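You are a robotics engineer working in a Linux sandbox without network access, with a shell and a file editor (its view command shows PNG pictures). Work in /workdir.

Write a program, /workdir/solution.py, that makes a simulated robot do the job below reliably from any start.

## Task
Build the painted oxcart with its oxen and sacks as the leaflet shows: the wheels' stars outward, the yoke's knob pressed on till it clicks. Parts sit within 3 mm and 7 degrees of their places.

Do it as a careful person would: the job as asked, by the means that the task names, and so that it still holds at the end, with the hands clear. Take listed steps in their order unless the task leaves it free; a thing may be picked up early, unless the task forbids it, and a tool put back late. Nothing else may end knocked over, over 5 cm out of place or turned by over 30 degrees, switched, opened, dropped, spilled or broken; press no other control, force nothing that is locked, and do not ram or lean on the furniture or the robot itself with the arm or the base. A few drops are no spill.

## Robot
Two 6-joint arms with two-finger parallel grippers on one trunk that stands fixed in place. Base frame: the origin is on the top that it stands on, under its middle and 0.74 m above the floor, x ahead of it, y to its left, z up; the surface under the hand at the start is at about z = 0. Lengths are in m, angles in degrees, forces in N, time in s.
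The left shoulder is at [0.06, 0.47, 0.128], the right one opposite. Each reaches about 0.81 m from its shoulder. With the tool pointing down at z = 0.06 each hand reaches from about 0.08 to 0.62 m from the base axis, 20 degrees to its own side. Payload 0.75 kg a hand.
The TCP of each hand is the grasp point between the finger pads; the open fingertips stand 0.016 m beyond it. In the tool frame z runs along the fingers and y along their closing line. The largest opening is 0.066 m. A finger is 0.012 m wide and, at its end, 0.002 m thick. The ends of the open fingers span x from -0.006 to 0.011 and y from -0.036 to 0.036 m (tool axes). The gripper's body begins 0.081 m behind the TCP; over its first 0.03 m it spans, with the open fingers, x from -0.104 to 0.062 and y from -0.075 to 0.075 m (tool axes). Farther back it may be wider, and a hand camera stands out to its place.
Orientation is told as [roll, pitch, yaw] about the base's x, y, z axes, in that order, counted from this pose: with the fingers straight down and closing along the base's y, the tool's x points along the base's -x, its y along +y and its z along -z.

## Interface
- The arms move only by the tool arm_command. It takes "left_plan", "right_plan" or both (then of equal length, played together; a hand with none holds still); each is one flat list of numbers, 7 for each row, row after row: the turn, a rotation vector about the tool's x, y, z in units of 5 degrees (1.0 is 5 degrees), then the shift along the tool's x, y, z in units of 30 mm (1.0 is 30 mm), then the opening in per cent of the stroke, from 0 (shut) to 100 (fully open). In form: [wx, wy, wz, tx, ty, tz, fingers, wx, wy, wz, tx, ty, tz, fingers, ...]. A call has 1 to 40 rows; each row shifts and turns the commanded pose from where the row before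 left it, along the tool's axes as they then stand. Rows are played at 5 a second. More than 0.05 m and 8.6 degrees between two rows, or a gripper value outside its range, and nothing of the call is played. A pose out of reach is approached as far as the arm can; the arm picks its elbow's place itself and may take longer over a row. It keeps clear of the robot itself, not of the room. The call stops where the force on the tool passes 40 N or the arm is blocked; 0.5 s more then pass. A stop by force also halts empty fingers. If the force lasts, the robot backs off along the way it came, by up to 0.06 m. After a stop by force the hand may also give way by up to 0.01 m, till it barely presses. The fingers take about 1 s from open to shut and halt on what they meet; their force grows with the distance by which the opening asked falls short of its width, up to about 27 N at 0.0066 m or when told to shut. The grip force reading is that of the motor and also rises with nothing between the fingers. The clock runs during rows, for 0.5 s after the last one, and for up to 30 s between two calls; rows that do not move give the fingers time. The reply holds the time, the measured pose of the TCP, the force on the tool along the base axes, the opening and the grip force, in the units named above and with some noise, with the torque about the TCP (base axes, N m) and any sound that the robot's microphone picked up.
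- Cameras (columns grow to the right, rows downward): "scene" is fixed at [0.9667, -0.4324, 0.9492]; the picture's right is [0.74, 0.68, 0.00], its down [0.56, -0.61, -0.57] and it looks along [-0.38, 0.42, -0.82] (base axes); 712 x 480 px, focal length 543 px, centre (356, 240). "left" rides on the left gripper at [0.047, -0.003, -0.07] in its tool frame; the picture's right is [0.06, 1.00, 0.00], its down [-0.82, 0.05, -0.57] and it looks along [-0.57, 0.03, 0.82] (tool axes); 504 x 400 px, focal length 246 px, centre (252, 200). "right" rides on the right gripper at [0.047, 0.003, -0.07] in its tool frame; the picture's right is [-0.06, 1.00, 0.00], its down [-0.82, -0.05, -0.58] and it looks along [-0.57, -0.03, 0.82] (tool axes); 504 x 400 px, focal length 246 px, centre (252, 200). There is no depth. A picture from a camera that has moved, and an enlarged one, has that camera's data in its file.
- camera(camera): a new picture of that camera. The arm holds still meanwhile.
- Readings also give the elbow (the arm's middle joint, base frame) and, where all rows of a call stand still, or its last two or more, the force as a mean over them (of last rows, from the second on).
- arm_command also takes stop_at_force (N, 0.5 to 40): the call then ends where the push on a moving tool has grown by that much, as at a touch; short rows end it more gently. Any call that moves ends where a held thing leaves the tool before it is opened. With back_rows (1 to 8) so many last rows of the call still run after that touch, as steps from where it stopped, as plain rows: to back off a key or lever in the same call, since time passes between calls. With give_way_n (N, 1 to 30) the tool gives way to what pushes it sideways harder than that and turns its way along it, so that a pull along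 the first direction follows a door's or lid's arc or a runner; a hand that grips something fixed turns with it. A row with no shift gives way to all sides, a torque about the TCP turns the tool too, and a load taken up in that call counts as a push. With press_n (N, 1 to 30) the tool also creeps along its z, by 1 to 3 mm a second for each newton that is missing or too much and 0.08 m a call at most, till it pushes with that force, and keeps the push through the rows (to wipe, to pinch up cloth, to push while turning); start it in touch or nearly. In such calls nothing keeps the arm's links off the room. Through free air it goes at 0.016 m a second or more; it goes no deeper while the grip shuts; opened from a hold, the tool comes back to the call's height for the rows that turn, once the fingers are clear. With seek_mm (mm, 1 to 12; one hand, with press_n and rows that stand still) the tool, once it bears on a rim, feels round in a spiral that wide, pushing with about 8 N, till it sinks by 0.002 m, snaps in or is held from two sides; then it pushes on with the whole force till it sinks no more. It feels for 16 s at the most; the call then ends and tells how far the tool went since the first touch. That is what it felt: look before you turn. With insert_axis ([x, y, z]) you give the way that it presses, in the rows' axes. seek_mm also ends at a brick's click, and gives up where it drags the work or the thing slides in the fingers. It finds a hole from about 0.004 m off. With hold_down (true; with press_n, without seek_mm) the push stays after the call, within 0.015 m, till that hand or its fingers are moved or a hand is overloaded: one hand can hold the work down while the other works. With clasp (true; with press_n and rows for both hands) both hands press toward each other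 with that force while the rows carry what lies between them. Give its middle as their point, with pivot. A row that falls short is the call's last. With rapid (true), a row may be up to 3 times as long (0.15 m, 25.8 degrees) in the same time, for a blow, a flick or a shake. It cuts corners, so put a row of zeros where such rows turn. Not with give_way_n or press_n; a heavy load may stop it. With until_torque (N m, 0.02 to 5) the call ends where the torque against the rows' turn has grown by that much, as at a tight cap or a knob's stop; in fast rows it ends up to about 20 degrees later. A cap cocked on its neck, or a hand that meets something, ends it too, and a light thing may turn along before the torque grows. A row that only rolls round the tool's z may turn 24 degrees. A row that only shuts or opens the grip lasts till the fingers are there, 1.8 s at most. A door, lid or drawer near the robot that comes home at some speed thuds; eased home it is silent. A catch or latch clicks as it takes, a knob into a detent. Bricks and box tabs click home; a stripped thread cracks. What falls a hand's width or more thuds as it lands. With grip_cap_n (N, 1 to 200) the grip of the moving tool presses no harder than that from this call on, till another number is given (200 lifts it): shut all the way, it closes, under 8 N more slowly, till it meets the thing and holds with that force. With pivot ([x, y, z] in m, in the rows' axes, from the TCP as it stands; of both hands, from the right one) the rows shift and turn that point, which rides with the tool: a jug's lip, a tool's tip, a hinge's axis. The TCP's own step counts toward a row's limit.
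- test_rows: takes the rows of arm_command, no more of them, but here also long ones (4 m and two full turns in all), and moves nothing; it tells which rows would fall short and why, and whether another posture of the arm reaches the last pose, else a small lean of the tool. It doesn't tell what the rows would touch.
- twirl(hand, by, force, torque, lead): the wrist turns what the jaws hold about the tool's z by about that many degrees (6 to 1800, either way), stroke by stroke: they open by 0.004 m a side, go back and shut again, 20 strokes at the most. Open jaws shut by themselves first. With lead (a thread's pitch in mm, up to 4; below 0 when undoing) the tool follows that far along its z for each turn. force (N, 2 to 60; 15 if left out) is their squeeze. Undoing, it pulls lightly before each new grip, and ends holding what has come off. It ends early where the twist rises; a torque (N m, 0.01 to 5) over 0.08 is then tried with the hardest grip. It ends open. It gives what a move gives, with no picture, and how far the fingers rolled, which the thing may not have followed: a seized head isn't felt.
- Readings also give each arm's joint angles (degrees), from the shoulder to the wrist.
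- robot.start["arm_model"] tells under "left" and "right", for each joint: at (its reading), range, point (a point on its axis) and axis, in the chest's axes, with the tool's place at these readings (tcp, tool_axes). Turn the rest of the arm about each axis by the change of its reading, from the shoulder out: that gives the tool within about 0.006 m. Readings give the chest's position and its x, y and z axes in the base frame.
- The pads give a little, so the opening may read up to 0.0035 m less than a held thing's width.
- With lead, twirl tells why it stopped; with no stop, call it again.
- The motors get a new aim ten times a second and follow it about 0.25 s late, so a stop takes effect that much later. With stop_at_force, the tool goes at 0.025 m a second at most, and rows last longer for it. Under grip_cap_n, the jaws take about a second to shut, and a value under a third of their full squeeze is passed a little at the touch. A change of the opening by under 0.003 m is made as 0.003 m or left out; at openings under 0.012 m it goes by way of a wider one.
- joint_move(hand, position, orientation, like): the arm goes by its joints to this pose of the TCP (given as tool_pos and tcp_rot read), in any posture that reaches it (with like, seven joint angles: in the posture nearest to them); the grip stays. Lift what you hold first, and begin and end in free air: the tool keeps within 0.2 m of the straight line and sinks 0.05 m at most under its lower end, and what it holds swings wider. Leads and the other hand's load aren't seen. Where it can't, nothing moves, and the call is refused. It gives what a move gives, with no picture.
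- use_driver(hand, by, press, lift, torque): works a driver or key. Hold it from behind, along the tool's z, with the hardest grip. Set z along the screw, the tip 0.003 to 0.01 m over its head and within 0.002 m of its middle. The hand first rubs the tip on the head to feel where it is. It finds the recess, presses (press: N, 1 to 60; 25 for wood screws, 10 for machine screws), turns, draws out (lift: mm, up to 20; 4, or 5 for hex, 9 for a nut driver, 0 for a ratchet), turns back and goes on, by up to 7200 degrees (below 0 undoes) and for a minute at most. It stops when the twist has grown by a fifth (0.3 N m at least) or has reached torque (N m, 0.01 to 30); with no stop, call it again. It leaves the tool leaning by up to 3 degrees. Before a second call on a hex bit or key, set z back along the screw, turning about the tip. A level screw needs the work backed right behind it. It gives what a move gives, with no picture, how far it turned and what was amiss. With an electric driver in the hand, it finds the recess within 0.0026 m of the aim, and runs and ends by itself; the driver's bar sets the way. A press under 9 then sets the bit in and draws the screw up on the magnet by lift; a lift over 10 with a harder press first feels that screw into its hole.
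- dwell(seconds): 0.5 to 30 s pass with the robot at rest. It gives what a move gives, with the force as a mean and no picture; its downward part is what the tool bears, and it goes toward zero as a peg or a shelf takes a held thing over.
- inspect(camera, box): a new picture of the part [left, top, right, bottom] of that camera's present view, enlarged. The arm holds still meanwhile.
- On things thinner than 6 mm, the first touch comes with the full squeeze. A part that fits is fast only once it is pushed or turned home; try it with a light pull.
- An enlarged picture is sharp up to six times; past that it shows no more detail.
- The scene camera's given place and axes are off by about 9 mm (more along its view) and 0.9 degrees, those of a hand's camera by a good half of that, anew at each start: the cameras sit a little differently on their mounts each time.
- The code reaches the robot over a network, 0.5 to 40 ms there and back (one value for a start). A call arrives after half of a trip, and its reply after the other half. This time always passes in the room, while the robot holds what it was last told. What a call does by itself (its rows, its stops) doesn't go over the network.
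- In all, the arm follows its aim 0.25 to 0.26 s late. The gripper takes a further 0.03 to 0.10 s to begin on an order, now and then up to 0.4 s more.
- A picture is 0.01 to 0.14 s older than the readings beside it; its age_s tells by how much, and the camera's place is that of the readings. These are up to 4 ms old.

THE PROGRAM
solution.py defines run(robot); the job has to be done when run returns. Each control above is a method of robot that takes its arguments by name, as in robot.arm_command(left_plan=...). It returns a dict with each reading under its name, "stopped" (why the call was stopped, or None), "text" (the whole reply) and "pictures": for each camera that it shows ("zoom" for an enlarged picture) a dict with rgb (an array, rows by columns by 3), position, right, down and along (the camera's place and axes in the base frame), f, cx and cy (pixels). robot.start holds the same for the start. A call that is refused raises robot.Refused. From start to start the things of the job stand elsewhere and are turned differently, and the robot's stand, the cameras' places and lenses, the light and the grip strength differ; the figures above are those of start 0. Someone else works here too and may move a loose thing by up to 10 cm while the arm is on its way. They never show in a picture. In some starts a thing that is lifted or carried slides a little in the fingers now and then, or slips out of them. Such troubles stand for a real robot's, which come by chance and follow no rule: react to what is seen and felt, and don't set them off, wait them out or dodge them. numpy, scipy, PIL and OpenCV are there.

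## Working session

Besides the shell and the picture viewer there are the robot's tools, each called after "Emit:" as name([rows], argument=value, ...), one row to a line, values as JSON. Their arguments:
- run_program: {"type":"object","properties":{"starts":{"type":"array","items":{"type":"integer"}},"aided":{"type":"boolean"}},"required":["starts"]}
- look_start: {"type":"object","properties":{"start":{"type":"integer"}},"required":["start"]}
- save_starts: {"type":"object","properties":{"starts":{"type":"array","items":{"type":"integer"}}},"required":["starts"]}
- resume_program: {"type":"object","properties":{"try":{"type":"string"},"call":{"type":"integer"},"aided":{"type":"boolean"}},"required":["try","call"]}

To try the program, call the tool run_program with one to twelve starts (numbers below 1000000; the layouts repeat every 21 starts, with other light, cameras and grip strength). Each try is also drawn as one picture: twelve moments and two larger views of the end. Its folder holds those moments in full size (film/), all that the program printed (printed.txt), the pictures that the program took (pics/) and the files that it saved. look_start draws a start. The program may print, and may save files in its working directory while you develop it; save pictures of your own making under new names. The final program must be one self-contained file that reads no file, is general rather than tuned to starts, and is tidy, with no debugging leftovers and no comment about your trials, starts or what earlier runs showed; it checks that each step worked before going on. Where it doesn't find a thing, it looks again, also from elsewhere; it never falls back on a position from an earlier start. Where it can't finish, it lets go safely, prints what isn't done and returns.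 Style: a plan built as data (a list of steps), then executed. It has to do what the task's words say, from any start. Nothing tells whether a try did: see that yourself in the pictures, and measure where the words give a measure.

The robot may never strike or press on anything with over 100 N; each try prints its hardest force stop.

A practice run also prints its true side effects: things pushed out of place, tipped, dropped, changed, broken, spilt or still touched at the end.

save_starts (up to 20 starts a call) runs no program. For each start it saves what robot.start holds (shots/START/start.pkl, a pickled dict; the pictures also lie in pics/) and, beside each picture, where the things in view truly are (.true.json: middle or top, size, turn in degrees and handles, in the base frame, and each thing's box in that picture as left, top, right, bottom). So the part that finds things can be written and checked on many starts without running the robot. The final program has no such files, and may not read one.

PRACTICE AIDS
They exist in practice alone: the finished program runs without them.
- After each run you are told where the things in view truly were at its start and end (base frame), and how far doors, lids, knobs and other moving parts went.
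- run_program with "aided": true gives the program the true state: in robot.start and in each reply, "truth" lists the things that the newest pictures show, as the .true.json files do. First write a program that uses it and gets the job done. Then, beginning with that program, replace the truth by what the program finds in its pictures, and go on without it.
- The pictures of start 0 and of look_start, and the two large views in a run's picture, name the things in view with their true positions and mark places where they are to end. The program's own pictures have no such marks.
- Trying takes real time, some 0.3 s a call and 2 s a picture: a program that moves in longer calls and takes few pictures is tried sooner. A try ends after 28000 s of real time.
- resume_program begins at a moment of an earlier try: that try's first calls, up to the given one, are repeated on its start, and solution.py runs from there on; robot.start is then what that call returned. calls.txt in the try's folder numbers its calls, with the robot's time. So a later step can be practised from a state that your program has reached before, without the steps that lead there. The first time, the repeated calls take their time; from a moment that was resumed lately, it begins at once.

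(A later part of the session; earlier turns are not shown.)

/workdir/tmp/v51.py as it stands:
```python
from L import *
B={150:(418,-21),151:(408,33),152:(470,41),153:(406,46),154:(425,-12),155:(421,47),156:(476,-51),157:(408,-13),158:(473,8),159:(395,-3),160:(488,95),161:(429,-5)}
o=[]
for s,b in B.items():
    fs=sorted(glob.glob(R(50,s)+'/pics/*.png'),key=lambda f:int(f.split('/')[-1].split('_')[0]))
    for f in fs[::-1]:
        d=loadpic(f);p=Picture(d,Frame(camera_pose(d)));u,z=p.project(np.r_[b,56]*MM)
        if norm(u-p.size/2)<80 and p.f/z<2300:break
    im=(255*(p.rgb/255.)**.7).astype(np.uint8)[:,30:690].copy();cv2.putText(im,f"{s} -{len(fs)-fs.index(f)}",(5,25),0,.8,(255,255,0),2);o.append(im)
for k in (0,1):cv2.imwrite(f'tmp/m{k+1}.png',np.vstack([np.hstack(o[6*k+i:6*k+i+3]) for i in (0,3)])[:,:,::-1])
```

View /workdir/tmp/m1.png

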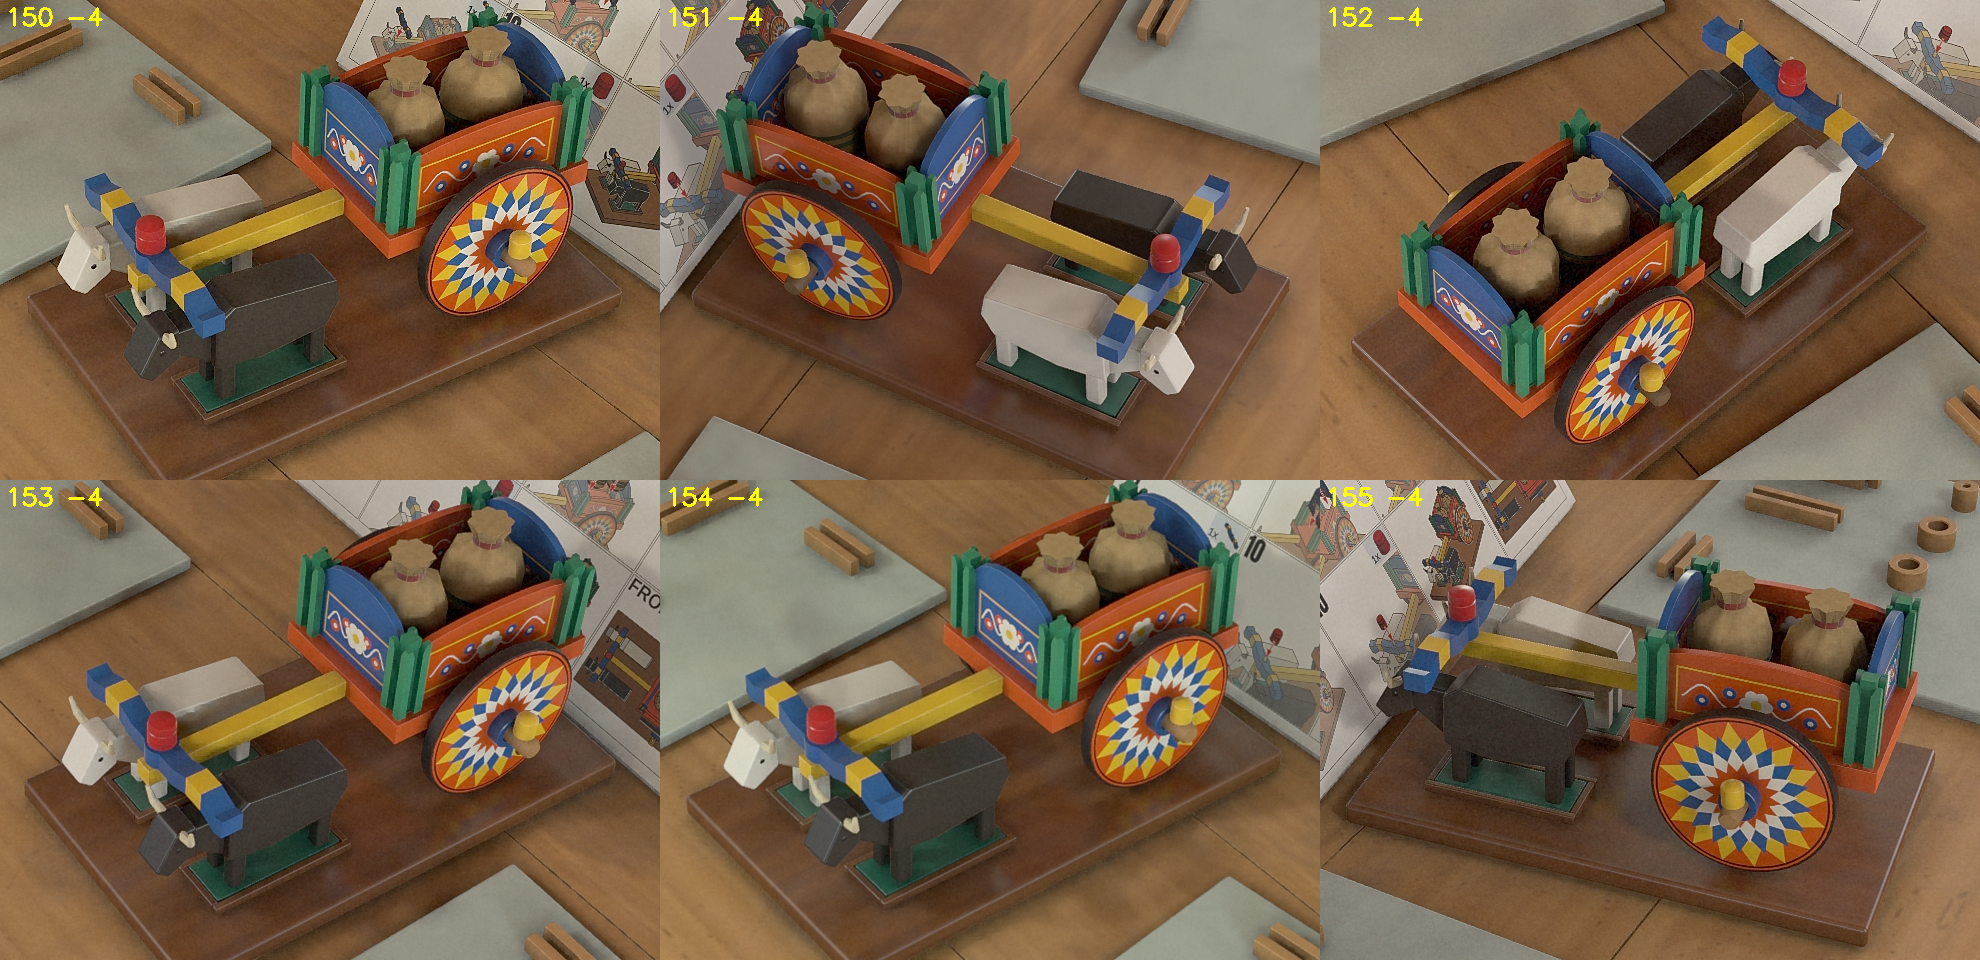

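View /workdir/tmp/m2.png

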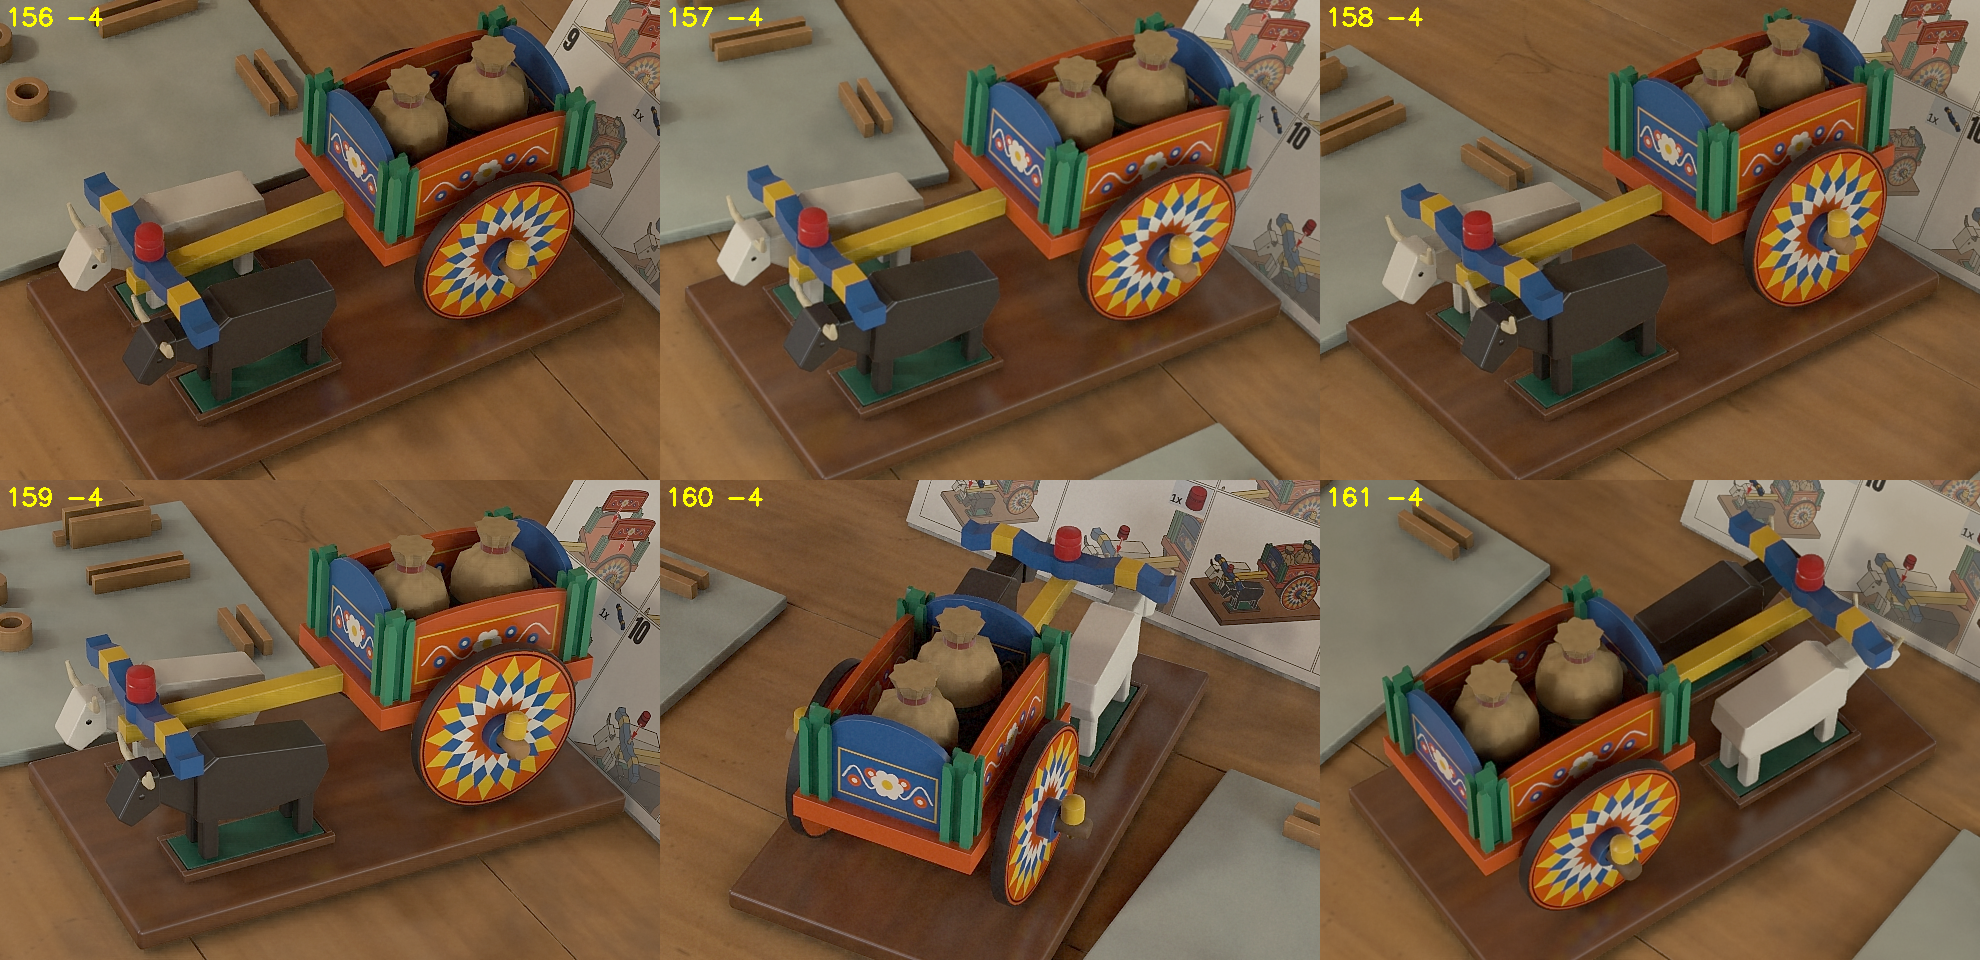

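Emit:
run_program(starts=[162,163,164,165,166,167,168,169,170])

```text
start 162: the program ran to its end; ended at 1839 s after 1817 calls; force stops 0; side effects: none; picture: runs/051_start162/film.png
truly, at the start (base frame, m): oxcart bed middle [0.494, 0.006, 0.056], turned 83.0 degrees; oxcart wheel middle [0.389, -0.397, 0.061], turned -98.0 degrees; linchpin middle [0.479, -0.307, 0.025], turned -92.0 degrees; grooved stake middle [0.501, -0.348, 0.045], turned 83.0 degrees; grooved stake middle [0.509, -0.288, 0.045], turned 83.0 degrees; cart side middle [0.399, -0.324, 0.034], turned 173.0 degrees; cart gate middle [0.372, -0.22, 0.04], turned 83.0 degrees; toy coffee sack middle [0.465, -0.213, 0.044], turned 92.0 degrees; white ox middle [0.628, -0.19, 0.05], turned 39.0 degrees; oxcart wheel middle [0.443, 0.397, 0.061], turned -90.0 degrees; linchpin middle [0.474, 0.437, 0.015], turned 43.0 degrees; grooved stake middle [0.548, 0.334, 0.045], turned 90.0 degrees; grooved stake middle [0.548, 0.274, 0.045], turned 90.0 degrees; cart side middle [0.443, 0.324, 0.034], turned 180.0 degrees; cart gate middle [0.403, 0.224, 0.04], turned 90.0 degrees; toy coffee sack middle [0.575, 0.21, 0.044], turned -14.0 degrees
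truly, at the end (base frame, m): oxcart bed middle [0.426, 0.018, 0.056], turned 96.0 degrees; oxcart wheel middle [0.359, -0.053, 0.069], turned -174.0 degrees; linchpin middle [0.36, -0.069, 0.074], turned -5.0 degrees; grooved stake middle [0.298, -0.036, 0.112], turned -175.0 degrees; grooved stake middle [0.414, -0.023, 0.112], turned -173.0 degrees; cart side middle [0.356, -0.03, 0.116], turned -174.0 degrees; cart gate middle [0.294, 0.004, 0.122], turned 96.0 degrees; toy coffee sack middle [0.325, 0.008, 0.126], turned 125.0 degrees; white ox middle [0.518, -0.011, 0.057], turned 96.0 degrees; oxcart wheel middle [0.344, 0.075, 0.069], turned -174.0 degrees; linchpin middle [0.342, 0.089, 0.074], turned -36.0 degrees; grooved stake middle [0.405, 0.056, 0.112], turned 6.0 degrees; grooved stake middle [0.29, 0.043, 0.112], turned 6.0 degrees; cart side middle [0.347, 0.05, 0.116], turned -174.0 degrees; cart gate middle [0.409, 0.017, 0.122], turned 96.0 degrees; toy coffee sack middle [0.379, 0.013, 0.126], turned -39.0 degrees
white ox: the white ox can't be set in from this grip
The oxcart is built.

start 163: the program ran to its end; ended at 1960 s after 1947 calls; force stops 0; side effects: none; picture: runs/051_start163/film.png
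truly, at the start (base frame, m): oxcart bed middle [0.547, -0.018, 0.056], turned 90.0 degrees; oxcart wheel middle [0.472, -0.418, 0.061], turned -83.0 degrees; grooved stake middle [0.566, -0.34, 0.045], turned 98.0 degrees; grooved stake middle [0.558, -0.281, 0.045], turned 98.0 degrees; cart side middle [0.461, -0.346, 0.034], turned -172.0 degrees; cart gate middle [0.407, -0.252, 0.04], turned 98.0 degrees; toy coffee sack middle [0.506, -0.23, 0.044], turned 12.0 degrees; white ox middle [0.604, -0.191, 0.05], turned -99.0 degrees; oxcart wheel middle [0.479, 0.388, 0.061], turned -86.0 degrees; linchpin middle [0.496, 0.246, 0.025], turned -88.0 degrees; grooved stake middle [0.587, 0.329, 0.045], turned 92.0 degrees; grooved stake middle [0.589, 0.269, 0.045], turned 92.0 degrees; cart side middle [0.482, 0.315, 0.034], turned -178.0 degrees; cart gate middle [0.446, 0.213, 0.04], turned 92.0 degrees; toy coffee sack middle [0.544, 0.165, 0.044], turned 146.0 degrees; black ox middle [0.679, 0.198, 0.05], turned 64.0 degrees
truly, at the end (base frame, m): oxcart bed middle [0.419, 0.003, 0.056], turned 90.0 degrees; oxcart wheel middle [0.344, -0.062, 0.068], turned -180.0 degrees; grooved stake middle [0.402, -0.037, 0.112], turned -180.0 degrees; grooved stake middle [0.286, -0.038, 0.112], turned -180.0 degrees; cart side middle [0.345, -0.038, 0.116], turned -179.0 degrees; cart gate middle [0.401, 0.003, 0.122], turned 90.0 degrees; toy coffee sack middle [0.371, 0.003, 0.126], turned 39.0 degrees; white ox middle [0.507, -0.036, 0.057], turned 90.0 degrees; oxcart wheel middle [0.344, 0.067, 0.069], turned -180.0 degrees; linchpin middle [0.343, 0.083, 0.074], turned -157.0 degrees; grooved stake middle [0.402, 0.043, 0.112], turned -1.0 degrees;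 grooved stake middle [0.286, 0.042, 0.112], turned -1.0 degrees; cart side middle [0.343, 0.043, 0.116], turned -180.0 degrees; cart gate middle [0.286, 0.002, 0.122], turned 91.0 degrees; toy coffee sack middle [0.317, 0.001, 0.126], turned 133.0 degrees; black ox middle [0.507, 0.043, 0.057], turned 90.0 degrees
yoke: the yoke can't be set in from this grip
The oxcart is built.

start 164: the program ran to its end; ended at 5867 s after 7394 calls; force stops 0; side effects: none; picture: runs/051_start164/film.png
truly, at the start (base frame, m): oxcart bed middle [0.503, 0.015, 0.056], turned 93.0 degrees; oxcart wheel middle [0.415, -0.409, 0.061], turned -92.0 degrees; linchpin middle [0.328, -0.315, 0.015], turned 62.0 degrees; grooved stake middle [0.52, -0.345, 0.045], turned 90.0 degrees; grooved stake middle [0.52, -0.285, 0.045], turned 90.0 degrees; cart side middle [0.415, -0.335, 0.034], turned -180.0 degrees; cart gate middle [0.375, -0.235, 0.04], turned 90.0 degrees; toy coffee sack middle [0.431, -0.271, 0.044], turned -161.0 degrees; white ox middle [0.613, -0.242, 0.05], turned 134.0 degrees; oxcart wheel middle [0.422, 0.415, 0.061], turned -90.0 degrees; linchpin middle [0.518, 0.38, 0.025], turned 91.0 degrees; grooved stake middle [0.526, 0.349, 0.045], turned 89.0 degrees; grooved stake middle [0.524, 0.289, 0.045], turned 89.0 degrees; cart side middle [0.42, 0.342, 0.034], turned 179.0 degrees; cart gate middle [0.378, 0.243, 0.04], turned 89.0 degrees; toy coffee sack middle [0.467, 0.175, 0.044], turned -109.0 degrees
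truly, at the end (base frame, m): oxcart bed middle [0.422, 0.017, 0.056], turned 106.0 degrees; oxcart wheel middle [0.415, -0.409, 0.061], turned -92.0 degrees; linchpin middle [0.328, -0.315, 0.015], turned 62.0 degrees; grooved stake middle [0.52, -0.345, 0.045], turned 90.0 degrees; grooved stake middle [0.52, -0.285, 0.045], turned 90.0 degrees; cart side middle [0.415, -0.335, 0.034], turned -180.0 degrees; cart gate middle [0.375, -0.235, 0.04], turned 90.0 degrees; toy coffee sack middle [0.431, -0.271, 0.044], turned -161.0 degrees; white ox middle [0.613, -0.242, 0.05], turned 134.0 degrees; oxcart wheel middle [0.332, 0.127, 0.051], turned 14.0 degrees; linchpin middle [0.521, 0.375, 0.025], turned 91.0 degrees; grooved stake middle [0.528, 0.344, 0.045], turned 89.0 degrees; grooved stake middle [0.527, 0.284, 0.045], turned 89.0 degrees; cart side middle [0.423, 0.336, 0.034], turned 179.0 degrees; cart gate middle [0.383, 0.233, 0.04], turned 89.0 degrees; toy coffee sack middle [0.47, 0.169, 0.044], turned -108.0 degrees
left wheel: the bed can't be followed
left wheel: the bed can't be followed
left wheel: the bed can't be followed
left wheel: the bed can't be followed
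left wheel: the wheel isn't where it should be
left wheel: there is no way to move the part
left wheel: there is no way to move the part
left wheel: there is no way to move the part
left wheel: there is no way to move the part
left wheel: there is no way to move the part
left wheel: there is no way to move the part
left wheel: there is no way to move the part
left wheel: there is no way to move the part
left wheel: there is no way to move the part
left wheel: there is no way to move the part
left wheel: there is no way to move the part
left wheel: there is no way to move the part
left wheel: there is no way to move the part
left wheel: there is no way to move the part
left wheel: there is no way to move the part
left wheel: there is no way to move the part
left wheel: there is no way to move the part
left wheel: there is no way to move the part
left wheel: there is no way to move the part
left wheel: there is no way to move the part
left wheel: there is no way to move the part
left wheel: there is no way to move the part
Not done: left wheel, right wheel, left linchpin, right linchpin, front left stake, front right stake, rear left stake, rear right stake, left side, right side, front gate, rear gate, front sack, rear sack, white ox, black ox, yoke, knob.

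start 165: the program crashed; ended at 16 s after 6 calls; force stops 0; side effects: none; picture: runs/051_start165/film.png
truly, at the start (base frame, m): oxcart bed middle [0.494, -0.004, 0.056], turned 85.0 degrees; oxcart wheel middle [0.38, -0.408, 0.061], turned -95.0 degrees; linchpin middle [0.484, -0.381, 0.025], turned -86.0 degrees; grooved stake middle [0.489, -0.352, 0.045], turned 86.0 degrees; grooved stake middle [0.493, -0.292, 0.045], turned 86.0 degrees; cart side middle [0.385, -0.335, 0.034], turned 176.0 degrees; cart gate middle [0.351, -0.232, 0.04], turned 86.0 degrees; toy coffee sack middle [0.416, -0.175, 0.044], turned 35.0 degrees; white ox middle [0.582, -0.214, 0.05], turned -63.0 degrees; oxcart wheel middle [0.408, 0.397, 0.061], turned -91.0 degrees; linchpin middle [0.566, 0.374, 0.025], turned 19.0 degrees; grooved stake middle [0.515, 0.337, 0.045], turned 92.0 degrees; grooved stake middle [0.516, 0.277, 0.045], turned 92.0 degrees; cart side middle [0.41, 0.324, 0.034], turned -178.0 degrees; cart gate middle [0.373, 0.223, 0.04], turned 92.0 degrees; toy coffee sack middle [0.619, 0.31, 0.044], turned 72.0 degrees
truly, at the end (base frame, m): oxcart bed middle [0.494, -0.004, 0.056], turned 85.0 degrees; oxcart wheel middle [0.38, -0.408, 0.061], turned -95.0 degrees; linchpin middle [0.484, -0.381, 0.025], turned -86.0 degrees; grooved stake middle [0.489, -0.352, 0.045], turned 86.0 degrees; grooved stake middle [0.493, -0.292, 0.045], turned 86.0 degrees; cart side middle [0.385, -0.335, 0.034], turned 176.0 degrees; cart gate middle [0.351, -0.232, 0.04], turned 86.0 degrees; toy coffee sack middle [0.416, -0.175, 0.044], turned 35.0 degrees; white ox middle [0.582, -0.214, 0.05], turned -63.0 degrees; oxcart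 wheel middle [0.408, 0.397, 0.061], turned -91.0 degrees; linchpin middle [0.566, 0.374, 0.025], turned 19.0 degrees; grooved stake middle [0.515, 0.337, 0.045], turned 92.0 degrees; grooved stake middle [0.516, 0.277, 0.045], turned 92.0 degrees; cart side middle [0.41, 0.324, 0.034], turned -178.0 degrees; cart gate middle [0.373, 0.223, 0.04], turned 92.0 degrees; toy coffee sack middle [0.619, 0.31, 0.044], turned 72.0 degrees
looking round: the bed isn't to be seen
Traceback (most recent call last):
  File "solution.py", line 2486, in run
    if builder.keep_at("looking round", builder.shop.prepare):
       ~~~~~~~~~~~~~~~^^^^^^^^^^^^^^^^^^^^^^^^^^^^^^^^^^^^^^^
  File "solution.py", line 2464, in keep_at
    self.recover()
    ~~~~~~~~~~~~^^
  File "solution.py", line 2366, in recover
    self.shop.review()
    ~~~~~~~~~~~~~~~~^^
  File "solution.py", line 1468, in review
    pictures, count = self.follow_fixtures(), len(self.lost)
                      ~~~~~~~~~~~~~~~~~~~~^^
  File "solution.py", line 1458, in follow_fixtures
    pictures = [self.overview(body) for body in fixtures]
                ~~~~~~~~~~~~~^^^^^^
  File "solution.py", line 1498, in overview
    return self.shoot("scene", floor.middle, 0.75 * floor.shape.radius)
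                               ^^^^^^^^^^^^
  File "solution.py", line 298, in middle
    return carry(self.pose, self.shape.middle)
  File "solution.py", line 58, in carry
    return np.asarray(points, float) @ t[:3, :3].T + t[:3, 3]
                                       ~^^^^^^^^
TypeError: 'NoneType' object is not subscriptable

start 166: the program ran to its end; ended at 2243 s after 2062 calls; force stops 0; side effects: none; picture: runs/051_start166/film.png
truly, at the start (base frame, m): oxcart bed middle [0.543, 0.062, 0.056], turned 84.0 degrees; oxcart wheel middle [0.461, -0.357, 0.061], turned -89.0 degrees; linchpin middle [0.566, -0.356, 0.027], turned 89.0 degrees; grooved stake middle [0.568, -0.296, 0.045], turned 89.0 degrees; grooved stake middle [0.569, -0.236, 0.045], turned 89.0 degrees; cart side middle [0.463, -0.284, 0.034], turned 179.0 degrees; cart gate middle [0.425, -0.183, 0.04], turned 89.0 degrees; toy coffee sack middle [0.583, -0.152, 0.044], turned -101.0 degrees; white ox middle [0.693, -0.129, 0.05], turned -10.0 degrees; oxcart wheel middle [0.458, 0.465, 0.061], turned -90.0 degrees; linchpin middle [0.529, 0.474, 0.025], turned 1.0 degrees; grooved stake middle [0.564, 0.403, 0.045], turned 91.0 degrees; grooved stake middle [0.565, 0.343, 0.045], turned 91.0 degrees; cart side middle [0.459, 0.391, 0.034], turned -179.0 degrees; cart gate middle [0.42, 0.291, 0.04], turned 91.0 degrees; toy coffee sack middle [0.649, 0.486, 0.044], turned 96.0 degrees
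truly, at the end (base frame, m): oxcart bed middle [0.426, 0.061, 0.056], turned 88.0 degrees; oxcart wheel middle [0.349, -0.001, 0.068], turned 177.0 degrees; linchpin middle [0.348, -0.016, 0.074], turned -165.0 degrees; grooved stake middle [0.408, 0.022, 0.112], turned 179.0 degrees; grooved stake middle [0.292, 0.026, 0.112], turned 178.0 degrees; cart side middle [0.349, 0.024, 0.116], turned 178.0 degrees; cart gate middle [0.293, 0.066, 0.122], turned 88.0 degrees; toy coffee sack middle [0.324, 0.063, 0.126], turned -28.0 degrees; white ox middle [0.513, 0.019, 0.057], turned 88.0 degrees; oxcart wheel middle [0.353, 0.128, 0.068], turned -1.0 degrees; linchpin middle [0.353, 0.143, 0.074], turned 27.0 degrees; grooved stake middle [0.411, 0.102, 0.112], turned -2.0 degrees; grooved stake middle [0.294, 0.105, 0.112], turned -1.0 degrees; cart side middle [0.351, 0.104, 0.116], turned 179.0 degrees; cart gate middle [0.409, 0.063, 0.122], turned 88.0 degrees; toy coffee sack middle [0.378, 0.062, 0.126], turned 39.0 degrees
The oxcart is built.

start 167: the program ran to its end; ended at 1825 s after 1732 calls; force stops 0; side effects: none; picture: runs/051_start167/film.png
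truly, at the start (base frame, m): oxcart bed middle [0.538, 0.01, 0.056], turned 92.0 degrees; oxcart wheel middle [0.465, -0.408, 0.061], turned -90.0 degrees; linchpin middle [0.377, -0.336, 0.015], turned 85.0 degrees; grooved stake middle [0.57, -0.345, 0.045], turned 90.0 degrees; grooved stake middle [0.57, -0.285, 0.045], turned 90.0 degrees; cart side middle [0.465, -0.335, 0.034], turned -180.0 degrees; cart gate middle [0.425, -0.235, 0.04], turned 90.0 degrees; toy coffee sack middle [0.53, -0.232, 0.044], turned -172.0 degrees; white ox middle [0.663, -0.213, 0.05], turned -49.0 degrees; oxcart wheel middle [0.474, 0.399, 0.061], turned -88.0 degrees; linchpin middle [0.523, 0.176, 0.025], turned 20.0 degrees; grooved stake middle [0.581, 0.34, 0.045], turned 92.0 degrees; grooved stake middle [0.583, 0.28, 0.045], turned 92.0 degrees; cart side middle [0.477, 0.326, 0.034], turned -178.0 degrees; cart gate middle [0.44, 0.225, 0.04], turned 92.0 degrees; toy coffee sack middle [0.498, 0.243, 0.044], turned 41.0 degrees
truly, at the end (base frame, m): oxcart bed middle [0.469, 0.002, 0.056], turned 82.0 degrees; oxcart wheel middle [0.386, -0.052, 0.068], turned 172.0 degrees; linchpin middle [0.383, -0.067, 0.074], turned 177.0 degrees; grooved stake middle [0.446, -0.035, 0.112], turned 170.0 degrees; grooved stake middle [0.332, -0.02, 0.112], turned 172.0 degrees; cart side middle [0.389, -0.027, 0.116], turned -7.0 degrees; cart gate middle [0.452, 0.005, 0.122], turned 82.0 degrees; toy coffee sack middle [0.42, 0.01, 0.126], turned -121.0 degrees; white ox middle [0.55, -0.049, 0.057], turned 83.0 degrees; oxcart wheel middle [0.403, 0.075, 0.069], turned -8.0 degrees; linchpin middle [0.405, 0.091, 0.074], turned -50.0 degrees; grooved stake middle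 [0.342, 0.06, 0.112], turned -7.0 degrees; grooved stake middle [0.457, 0.045, 0.112], turned 82.0 degrees; cart side middle [0.399, 0.052, 0.116], turned 173.0 degrees; cart gate middle [0.337, 0.019, 0.122], turned 82.0 degrees; toy coffee sack middle [0.368, 0.015, 0.126], turned 16.0 degrees
The oxcart is built.

start 168: the program ran to its end; ended at 2026 s after 2022 calls; force stops 0; side effects: none; picture: runs/051_start168/film.png
truly, at the start (base frame, m): oxcart bed middle [0.479, 0.026, 0.056], turned 89.0 degrees; oxcart wheel middle [0.415, -0.358, 0.061], turned -89.0 degrees; linchpin middle [0.392, -0.241, 0.025], turned 144.0 degrees; grooved stake middle [0.52, -0.295, 0.045], turned 90.0 degrees; grooved stake middle [0.52, -0.235, 0.045], turned 90.0 degrees; cart side middle [0.415, -0.285, 0.034], turned -180.0 degrees; cart gate middle [0.375, -0.185, 0.04], turned 90.0 degrees; toy coffee sack middle [0.535, -0.181, 0.044], turned 7.0 degrees; white ox middle [0.651, -0.147, 0.05], turned 1.0 degrees; oxcart wheel middle [0.427, 0.467, 0.061], turned -91.0 degrees; linchpin middle [0.413, 0.316, 0.025], turned 91.0 degrees; grooved stake middle [0.528, 0.398, 0.045], turned 87.0 degrees; grooved stake middle [0.525, 0.338, 0.045], turned 87.0 degrees; cart side middle [0.423, 0.394, 0.034], turned 177.0 degrees; cart gate middle [0.377, 0.296, 0.04], turned 87.0 degrees; toy coffee sack middle [0.417, 0.157, 0.023], turned -178.0 degrees
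truly, at the end (base frame, m): oxcart bed middle [0.401, 0.01, 0.056], turned 93.0 degrees; oxcart wheel middle [0.329, -0.057, 0.068], turned 3.0 degrees; linchpin middle [0.331, -0.073, 0.074], turned 152.0 degrees; grooved stake middle [0.386, -0.031, 0.112], turned -177.0 degrees; grooved stake middle [0.27, -0.037, 0.112], turned -177.0 degrees; cart side middle [0.328, -0.034, 0.116], turned -177.0 degrees; cart gate middle [0.268, 0.003, 0.122], turned 93.0 degrees; toy coffee sack middle [0.353, 0.007, 0.126], turned 47.0 degrees; white ox middle [0.491, -0.025, 0.057], turned 93.0 degrees; oxcart wheel middle [0.323, 0.07, 0.069], turned 3.0 degrees; linchpin middle [0.322, 0.086, 0.074], turned 21.0 degrees; grooved stake middle [0.382, 0.049, 0.112], turned 3.0 degrees; grooved stake middle [0.266, 0.043, 0.112], turned 93.0 degrees; cart side middle [0.324, 0.046, 0.116], turned -177.0 degrees; cart gate middle [0.384, 0.009, 0.122], turned 93.0 degrees; toy coffee sack middle [0.299, 0.004, 0.126], turned 149.0 degrees
rear sack: the sack isn't where it should be
The oxcart is built.

start 169: the program ran to its end; ended at 1692 s after 1736 calls; force stops 0; side effects: none; picture: runs/051_start169/film.png
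truly, at the start (base frame, m): oxcart bed middle [0.512, -0.007, 0.056], turned 88.0 degrees; oxcart wheel middle [0.417, -0.415, 0.061], turned -92.0 degrees; linchpin middle [0.434, -0.284, 0.025], turned 4.0 degrees; grooved stake middle [0.523, -0.353, 0.045], turned 89.0 degrees; grooved stake middle [0.524, -0.293, 0.045], turned 89.0 degrees; cart side middle [0.418, -0.341, 0.034], turned 179.0 degrees; cart gate middle [0.38, -0.24, 0.04], turned 89.0 degrees; toy coffee sack middle [0.456, -0.217, 0.044], turned -159.0 degrees; white ox middle [0.597, -0.22, 0.05], turned -57.0 degrees; oxcart wheel middle [0.422, 0.402, 0.061], turned -87.0 degrees; linchpin middle [0.486, 0.446, 0.015], turned -55.0 degrees; grooved stake middle [0.53, 0.342, 0.045], turned 92.0 degrees; grooved stake middle [0.532, 0.282, 0.045], turned 92.0 degrees; cart side middle [0.425, 0.328, 0.034], turned -178.0 degrees; cart gate middle [0.389, 0.227, 0.04], turned 92.0 degrees; toy coffee sack middle [0.476, 0.266, 0.044], turned 65.0 degrees
truly, at the end (base frame, m): oxcart bed middle [0.408, -0.008, 0.056], turned 96.0 degrees; oxcart wheel middle [0.34, -0.079, 0.069], turned -174.0 degrees; linchpin middle [0.342, -0.095, 0.074], turned 67.0 degrees; grooved stake middle [0.396, -0.05, 0.112], turned -174.0 degrees; grooved stake middle [0.28, -0.062, 0.112], turned -174.0 degrees; cart side middle [0.338, -0.056, 0.116], turned -174.0 degrees; cart gate middle [0.275, -0.021, 0.122], turned 96.0 degrees; toy coffee sack middle [0.307, -0.018, 0.126], turned -124.0 degrees; white ox middle [0.5, -0.038, 0.057], turned 96.0 degrees; oxcart wheel middle [0.327, 0.047, 0.069], turned -174.0 degrees; grooved stake middle [0.387, 0.03, 0.112], turned 6.0 degrees; grooved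 stake middle [0.271, 0.018, 0.112], turned 6.0 degrees; cart side middle [0.33, 0.024, 0.116], turned 5.0 degrees; cart gate middle [0.392, -0.011, 0.122], turned 96.0 degrees; toy coffee sack middle [0.361, -0.014, 0.126], turned 5.0 degrees; black ox middle [0.491, 0.04, 0.057], turned 96.0 degrees
The oxcart is built.

start 170: the program ran to its end; ended at 1910 s after 1879 calls; force stops 0; side effects: none; picture: runs/051_start170/film.png
truly, at the start (base frame, m): oxcart bed middle [0.494, 0.015, 0.056], turned 88.0 degrees; oxcart wheel middle [0.395, -0.409, 0.061], turned -96.0 degrees; linchpin middle [0.546, -0.366, 0.025], turned -16.0 degrees; grooved stake middle [0.507, -0.358, 0.045], turned 83.0 degrees; grooved stake middle [0.514, -0.299, 0.045], turned 83.0 degrees; cart side middle [0.403, -0.336, 0.034], turned 173.0 degrees; cart gate middle [0.375, -0.232, 0.04], turned 83.0 degrees; toy coffee sack middle [0.502, -0.191, 0.044], turned 8.0 degrees; white ox middle [0.646, -0.208, 0.05], turned 176.0 degrees; oxcart wheel middle [0.416, 0.41, 0.061], turned -90.0 degrees; linchpin middle [0.486, 0.154, 0.015], turned 167.0 degrees; grooved stake middle [0.523, 0.35, 0.045], turned 92.0 degrees; grooved stake middle [0.525, 0.29, 0.045], turned 92.0 degrees; cart side middle [0.418, 0.336, 0.034], turned -178.0 degrees; cart gate middle [0.381, 0.235, 0.04], turned 92.0 degrees; toy coffee sack middle [0.655, 0.294, 0.044], turned 142.0 degrees
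truly, at the end (base frame, m): oxcart bed middle [0.426, 0.002, 0.056], turned 89.0 degrees; oxcart wheel middle [0.35, -0.061, 0.068], turned -1.0 degrees; grooved stake middle [0.408, -0.038, 0.112], turned 180.0 degrees; grooved stake middle [0.292, -0.036, 0.112], turned 178.0 degrees; cart side middle [0.351, -0.038, 0.116], turned 179.0 degrees; cart gate middle [0.409, 0.002, 0.122], turned -91.0 degrees; toy coffee sack middle [0.377, 0.002, 0.126], turned 128.0 degrees; white ox middle [0.513, -0.039, 0.057], turned 89.0 degrees; oxcart wheel middle [0.352, 0.067, 0.069], turned -1.0 degrees; linchpin middle [0.353, 0.083, 0.074], turned 113.0 degrees; grooved stake middle [0.41, 0.042, 0.112], turned -2.0 degrees; grooved stake middle [0.294, 0.044, 0.112], turned -1.0 degrees; cart side middle [0.352, 0.042, 0.116], turned 179.0 degrees; cart gate middle [0.293, 0.004, 0.122], turned 89.0 degrees; toy coffee sack middle [0.324, 0.002, 0.126], turned 91.0 degrees; black ox middle [0.515, 0.04, 0.057], turned 89.0 degrees
The oxcart is built.
```

```bash
cd /workdir && ls && ls runs | tail -30 && cat runs/051_start165/printed.txt | tail -30 && ls runs/051_start165/pics && wc -l src/*
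```

```text
G
L.py
PU
S
T
build.py
dev.py
ed.py
mont.py
old
pics
py
runs
shots
sm.py
solution.py
src
start0
tmp
tools_sheet.py
v.py
047_start134
047_start135
047_start136
047_start138
047_start141
047_start143
047_start144
048_start138
049_start135
050_start150
050_start151
050_start152
050_start153
050_start154
050_start155
050_start156
050_start157
050_start158
050_start159
050_start160
050_start161
051_start162
051_start163
051_start164
051_start165
051_start166
051_start167
051_start168
051_start169
051_start170
looking round: the bed isn't to be seen
Traceback (most recent call last):
  File "solution.py", line 2486, in run
    if builder.keep_at("looking round", builder.shop.prepare):
       ~~~~~~~~~~~~~~~^^^^^^^^^^^^^^^^^^^^^^^^^^^^^^^^^^^^^^^
  File "solution.py", line 2464, in keep_at
    self.recover()
    ~~~~~~~~~~~~^^
  File "solution.py", line 2366, in recover
    self.shop.review()
    ~~~~~~~~~~~~~~~~^^
  File "solution.py", line 1468, in review
    pictures, count = self.follow_fixtures(), len(self.lost)
                      ~~~~~~~~~~~~~~~~~~~~^^
  File "solution.py", line 1458, in follow_fixtures
    pictures = [self.overview(body) for body in fixtures]
                ~~~~~~~~~~~~~^^^^^^
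  File "solution.py", line 1498, in overview
    return self.shoot("scene", floor.middle, 0.75 * floor.shape.radius)
                               ^^^^^^^^^^^^
  File "solution.py", line 298, in middle
    return carry(self.pose, self.shape.middle)
  File "solution.py", line 58, in carry
    return np.asarray(points, float) @ t[:3, :3].T + t[:3, 3]
                                       ~^^^^^^^^
TypeError: 'NoneType' object is not subscriptable
000_left.json
000_left.png
000_right.json
000_right.png
000_scene.json
000_scene.png
007_scene.json
007_scene.png
008_zoom.json
008_zoom.png
   173 src/a_geom.py
   171 src/b_shape.py
   183 src/c_parts.py
   180 src/d_see.py
   183 src/e_find.py
   173 src/f_arm.py
   196 src/g_plan.py
   369 src/h_shop.py
   325 src/i_move.py
   312 src/j_work.py
   261 src/k_run.py
    66 src/x_dev.py
  2592 total
```

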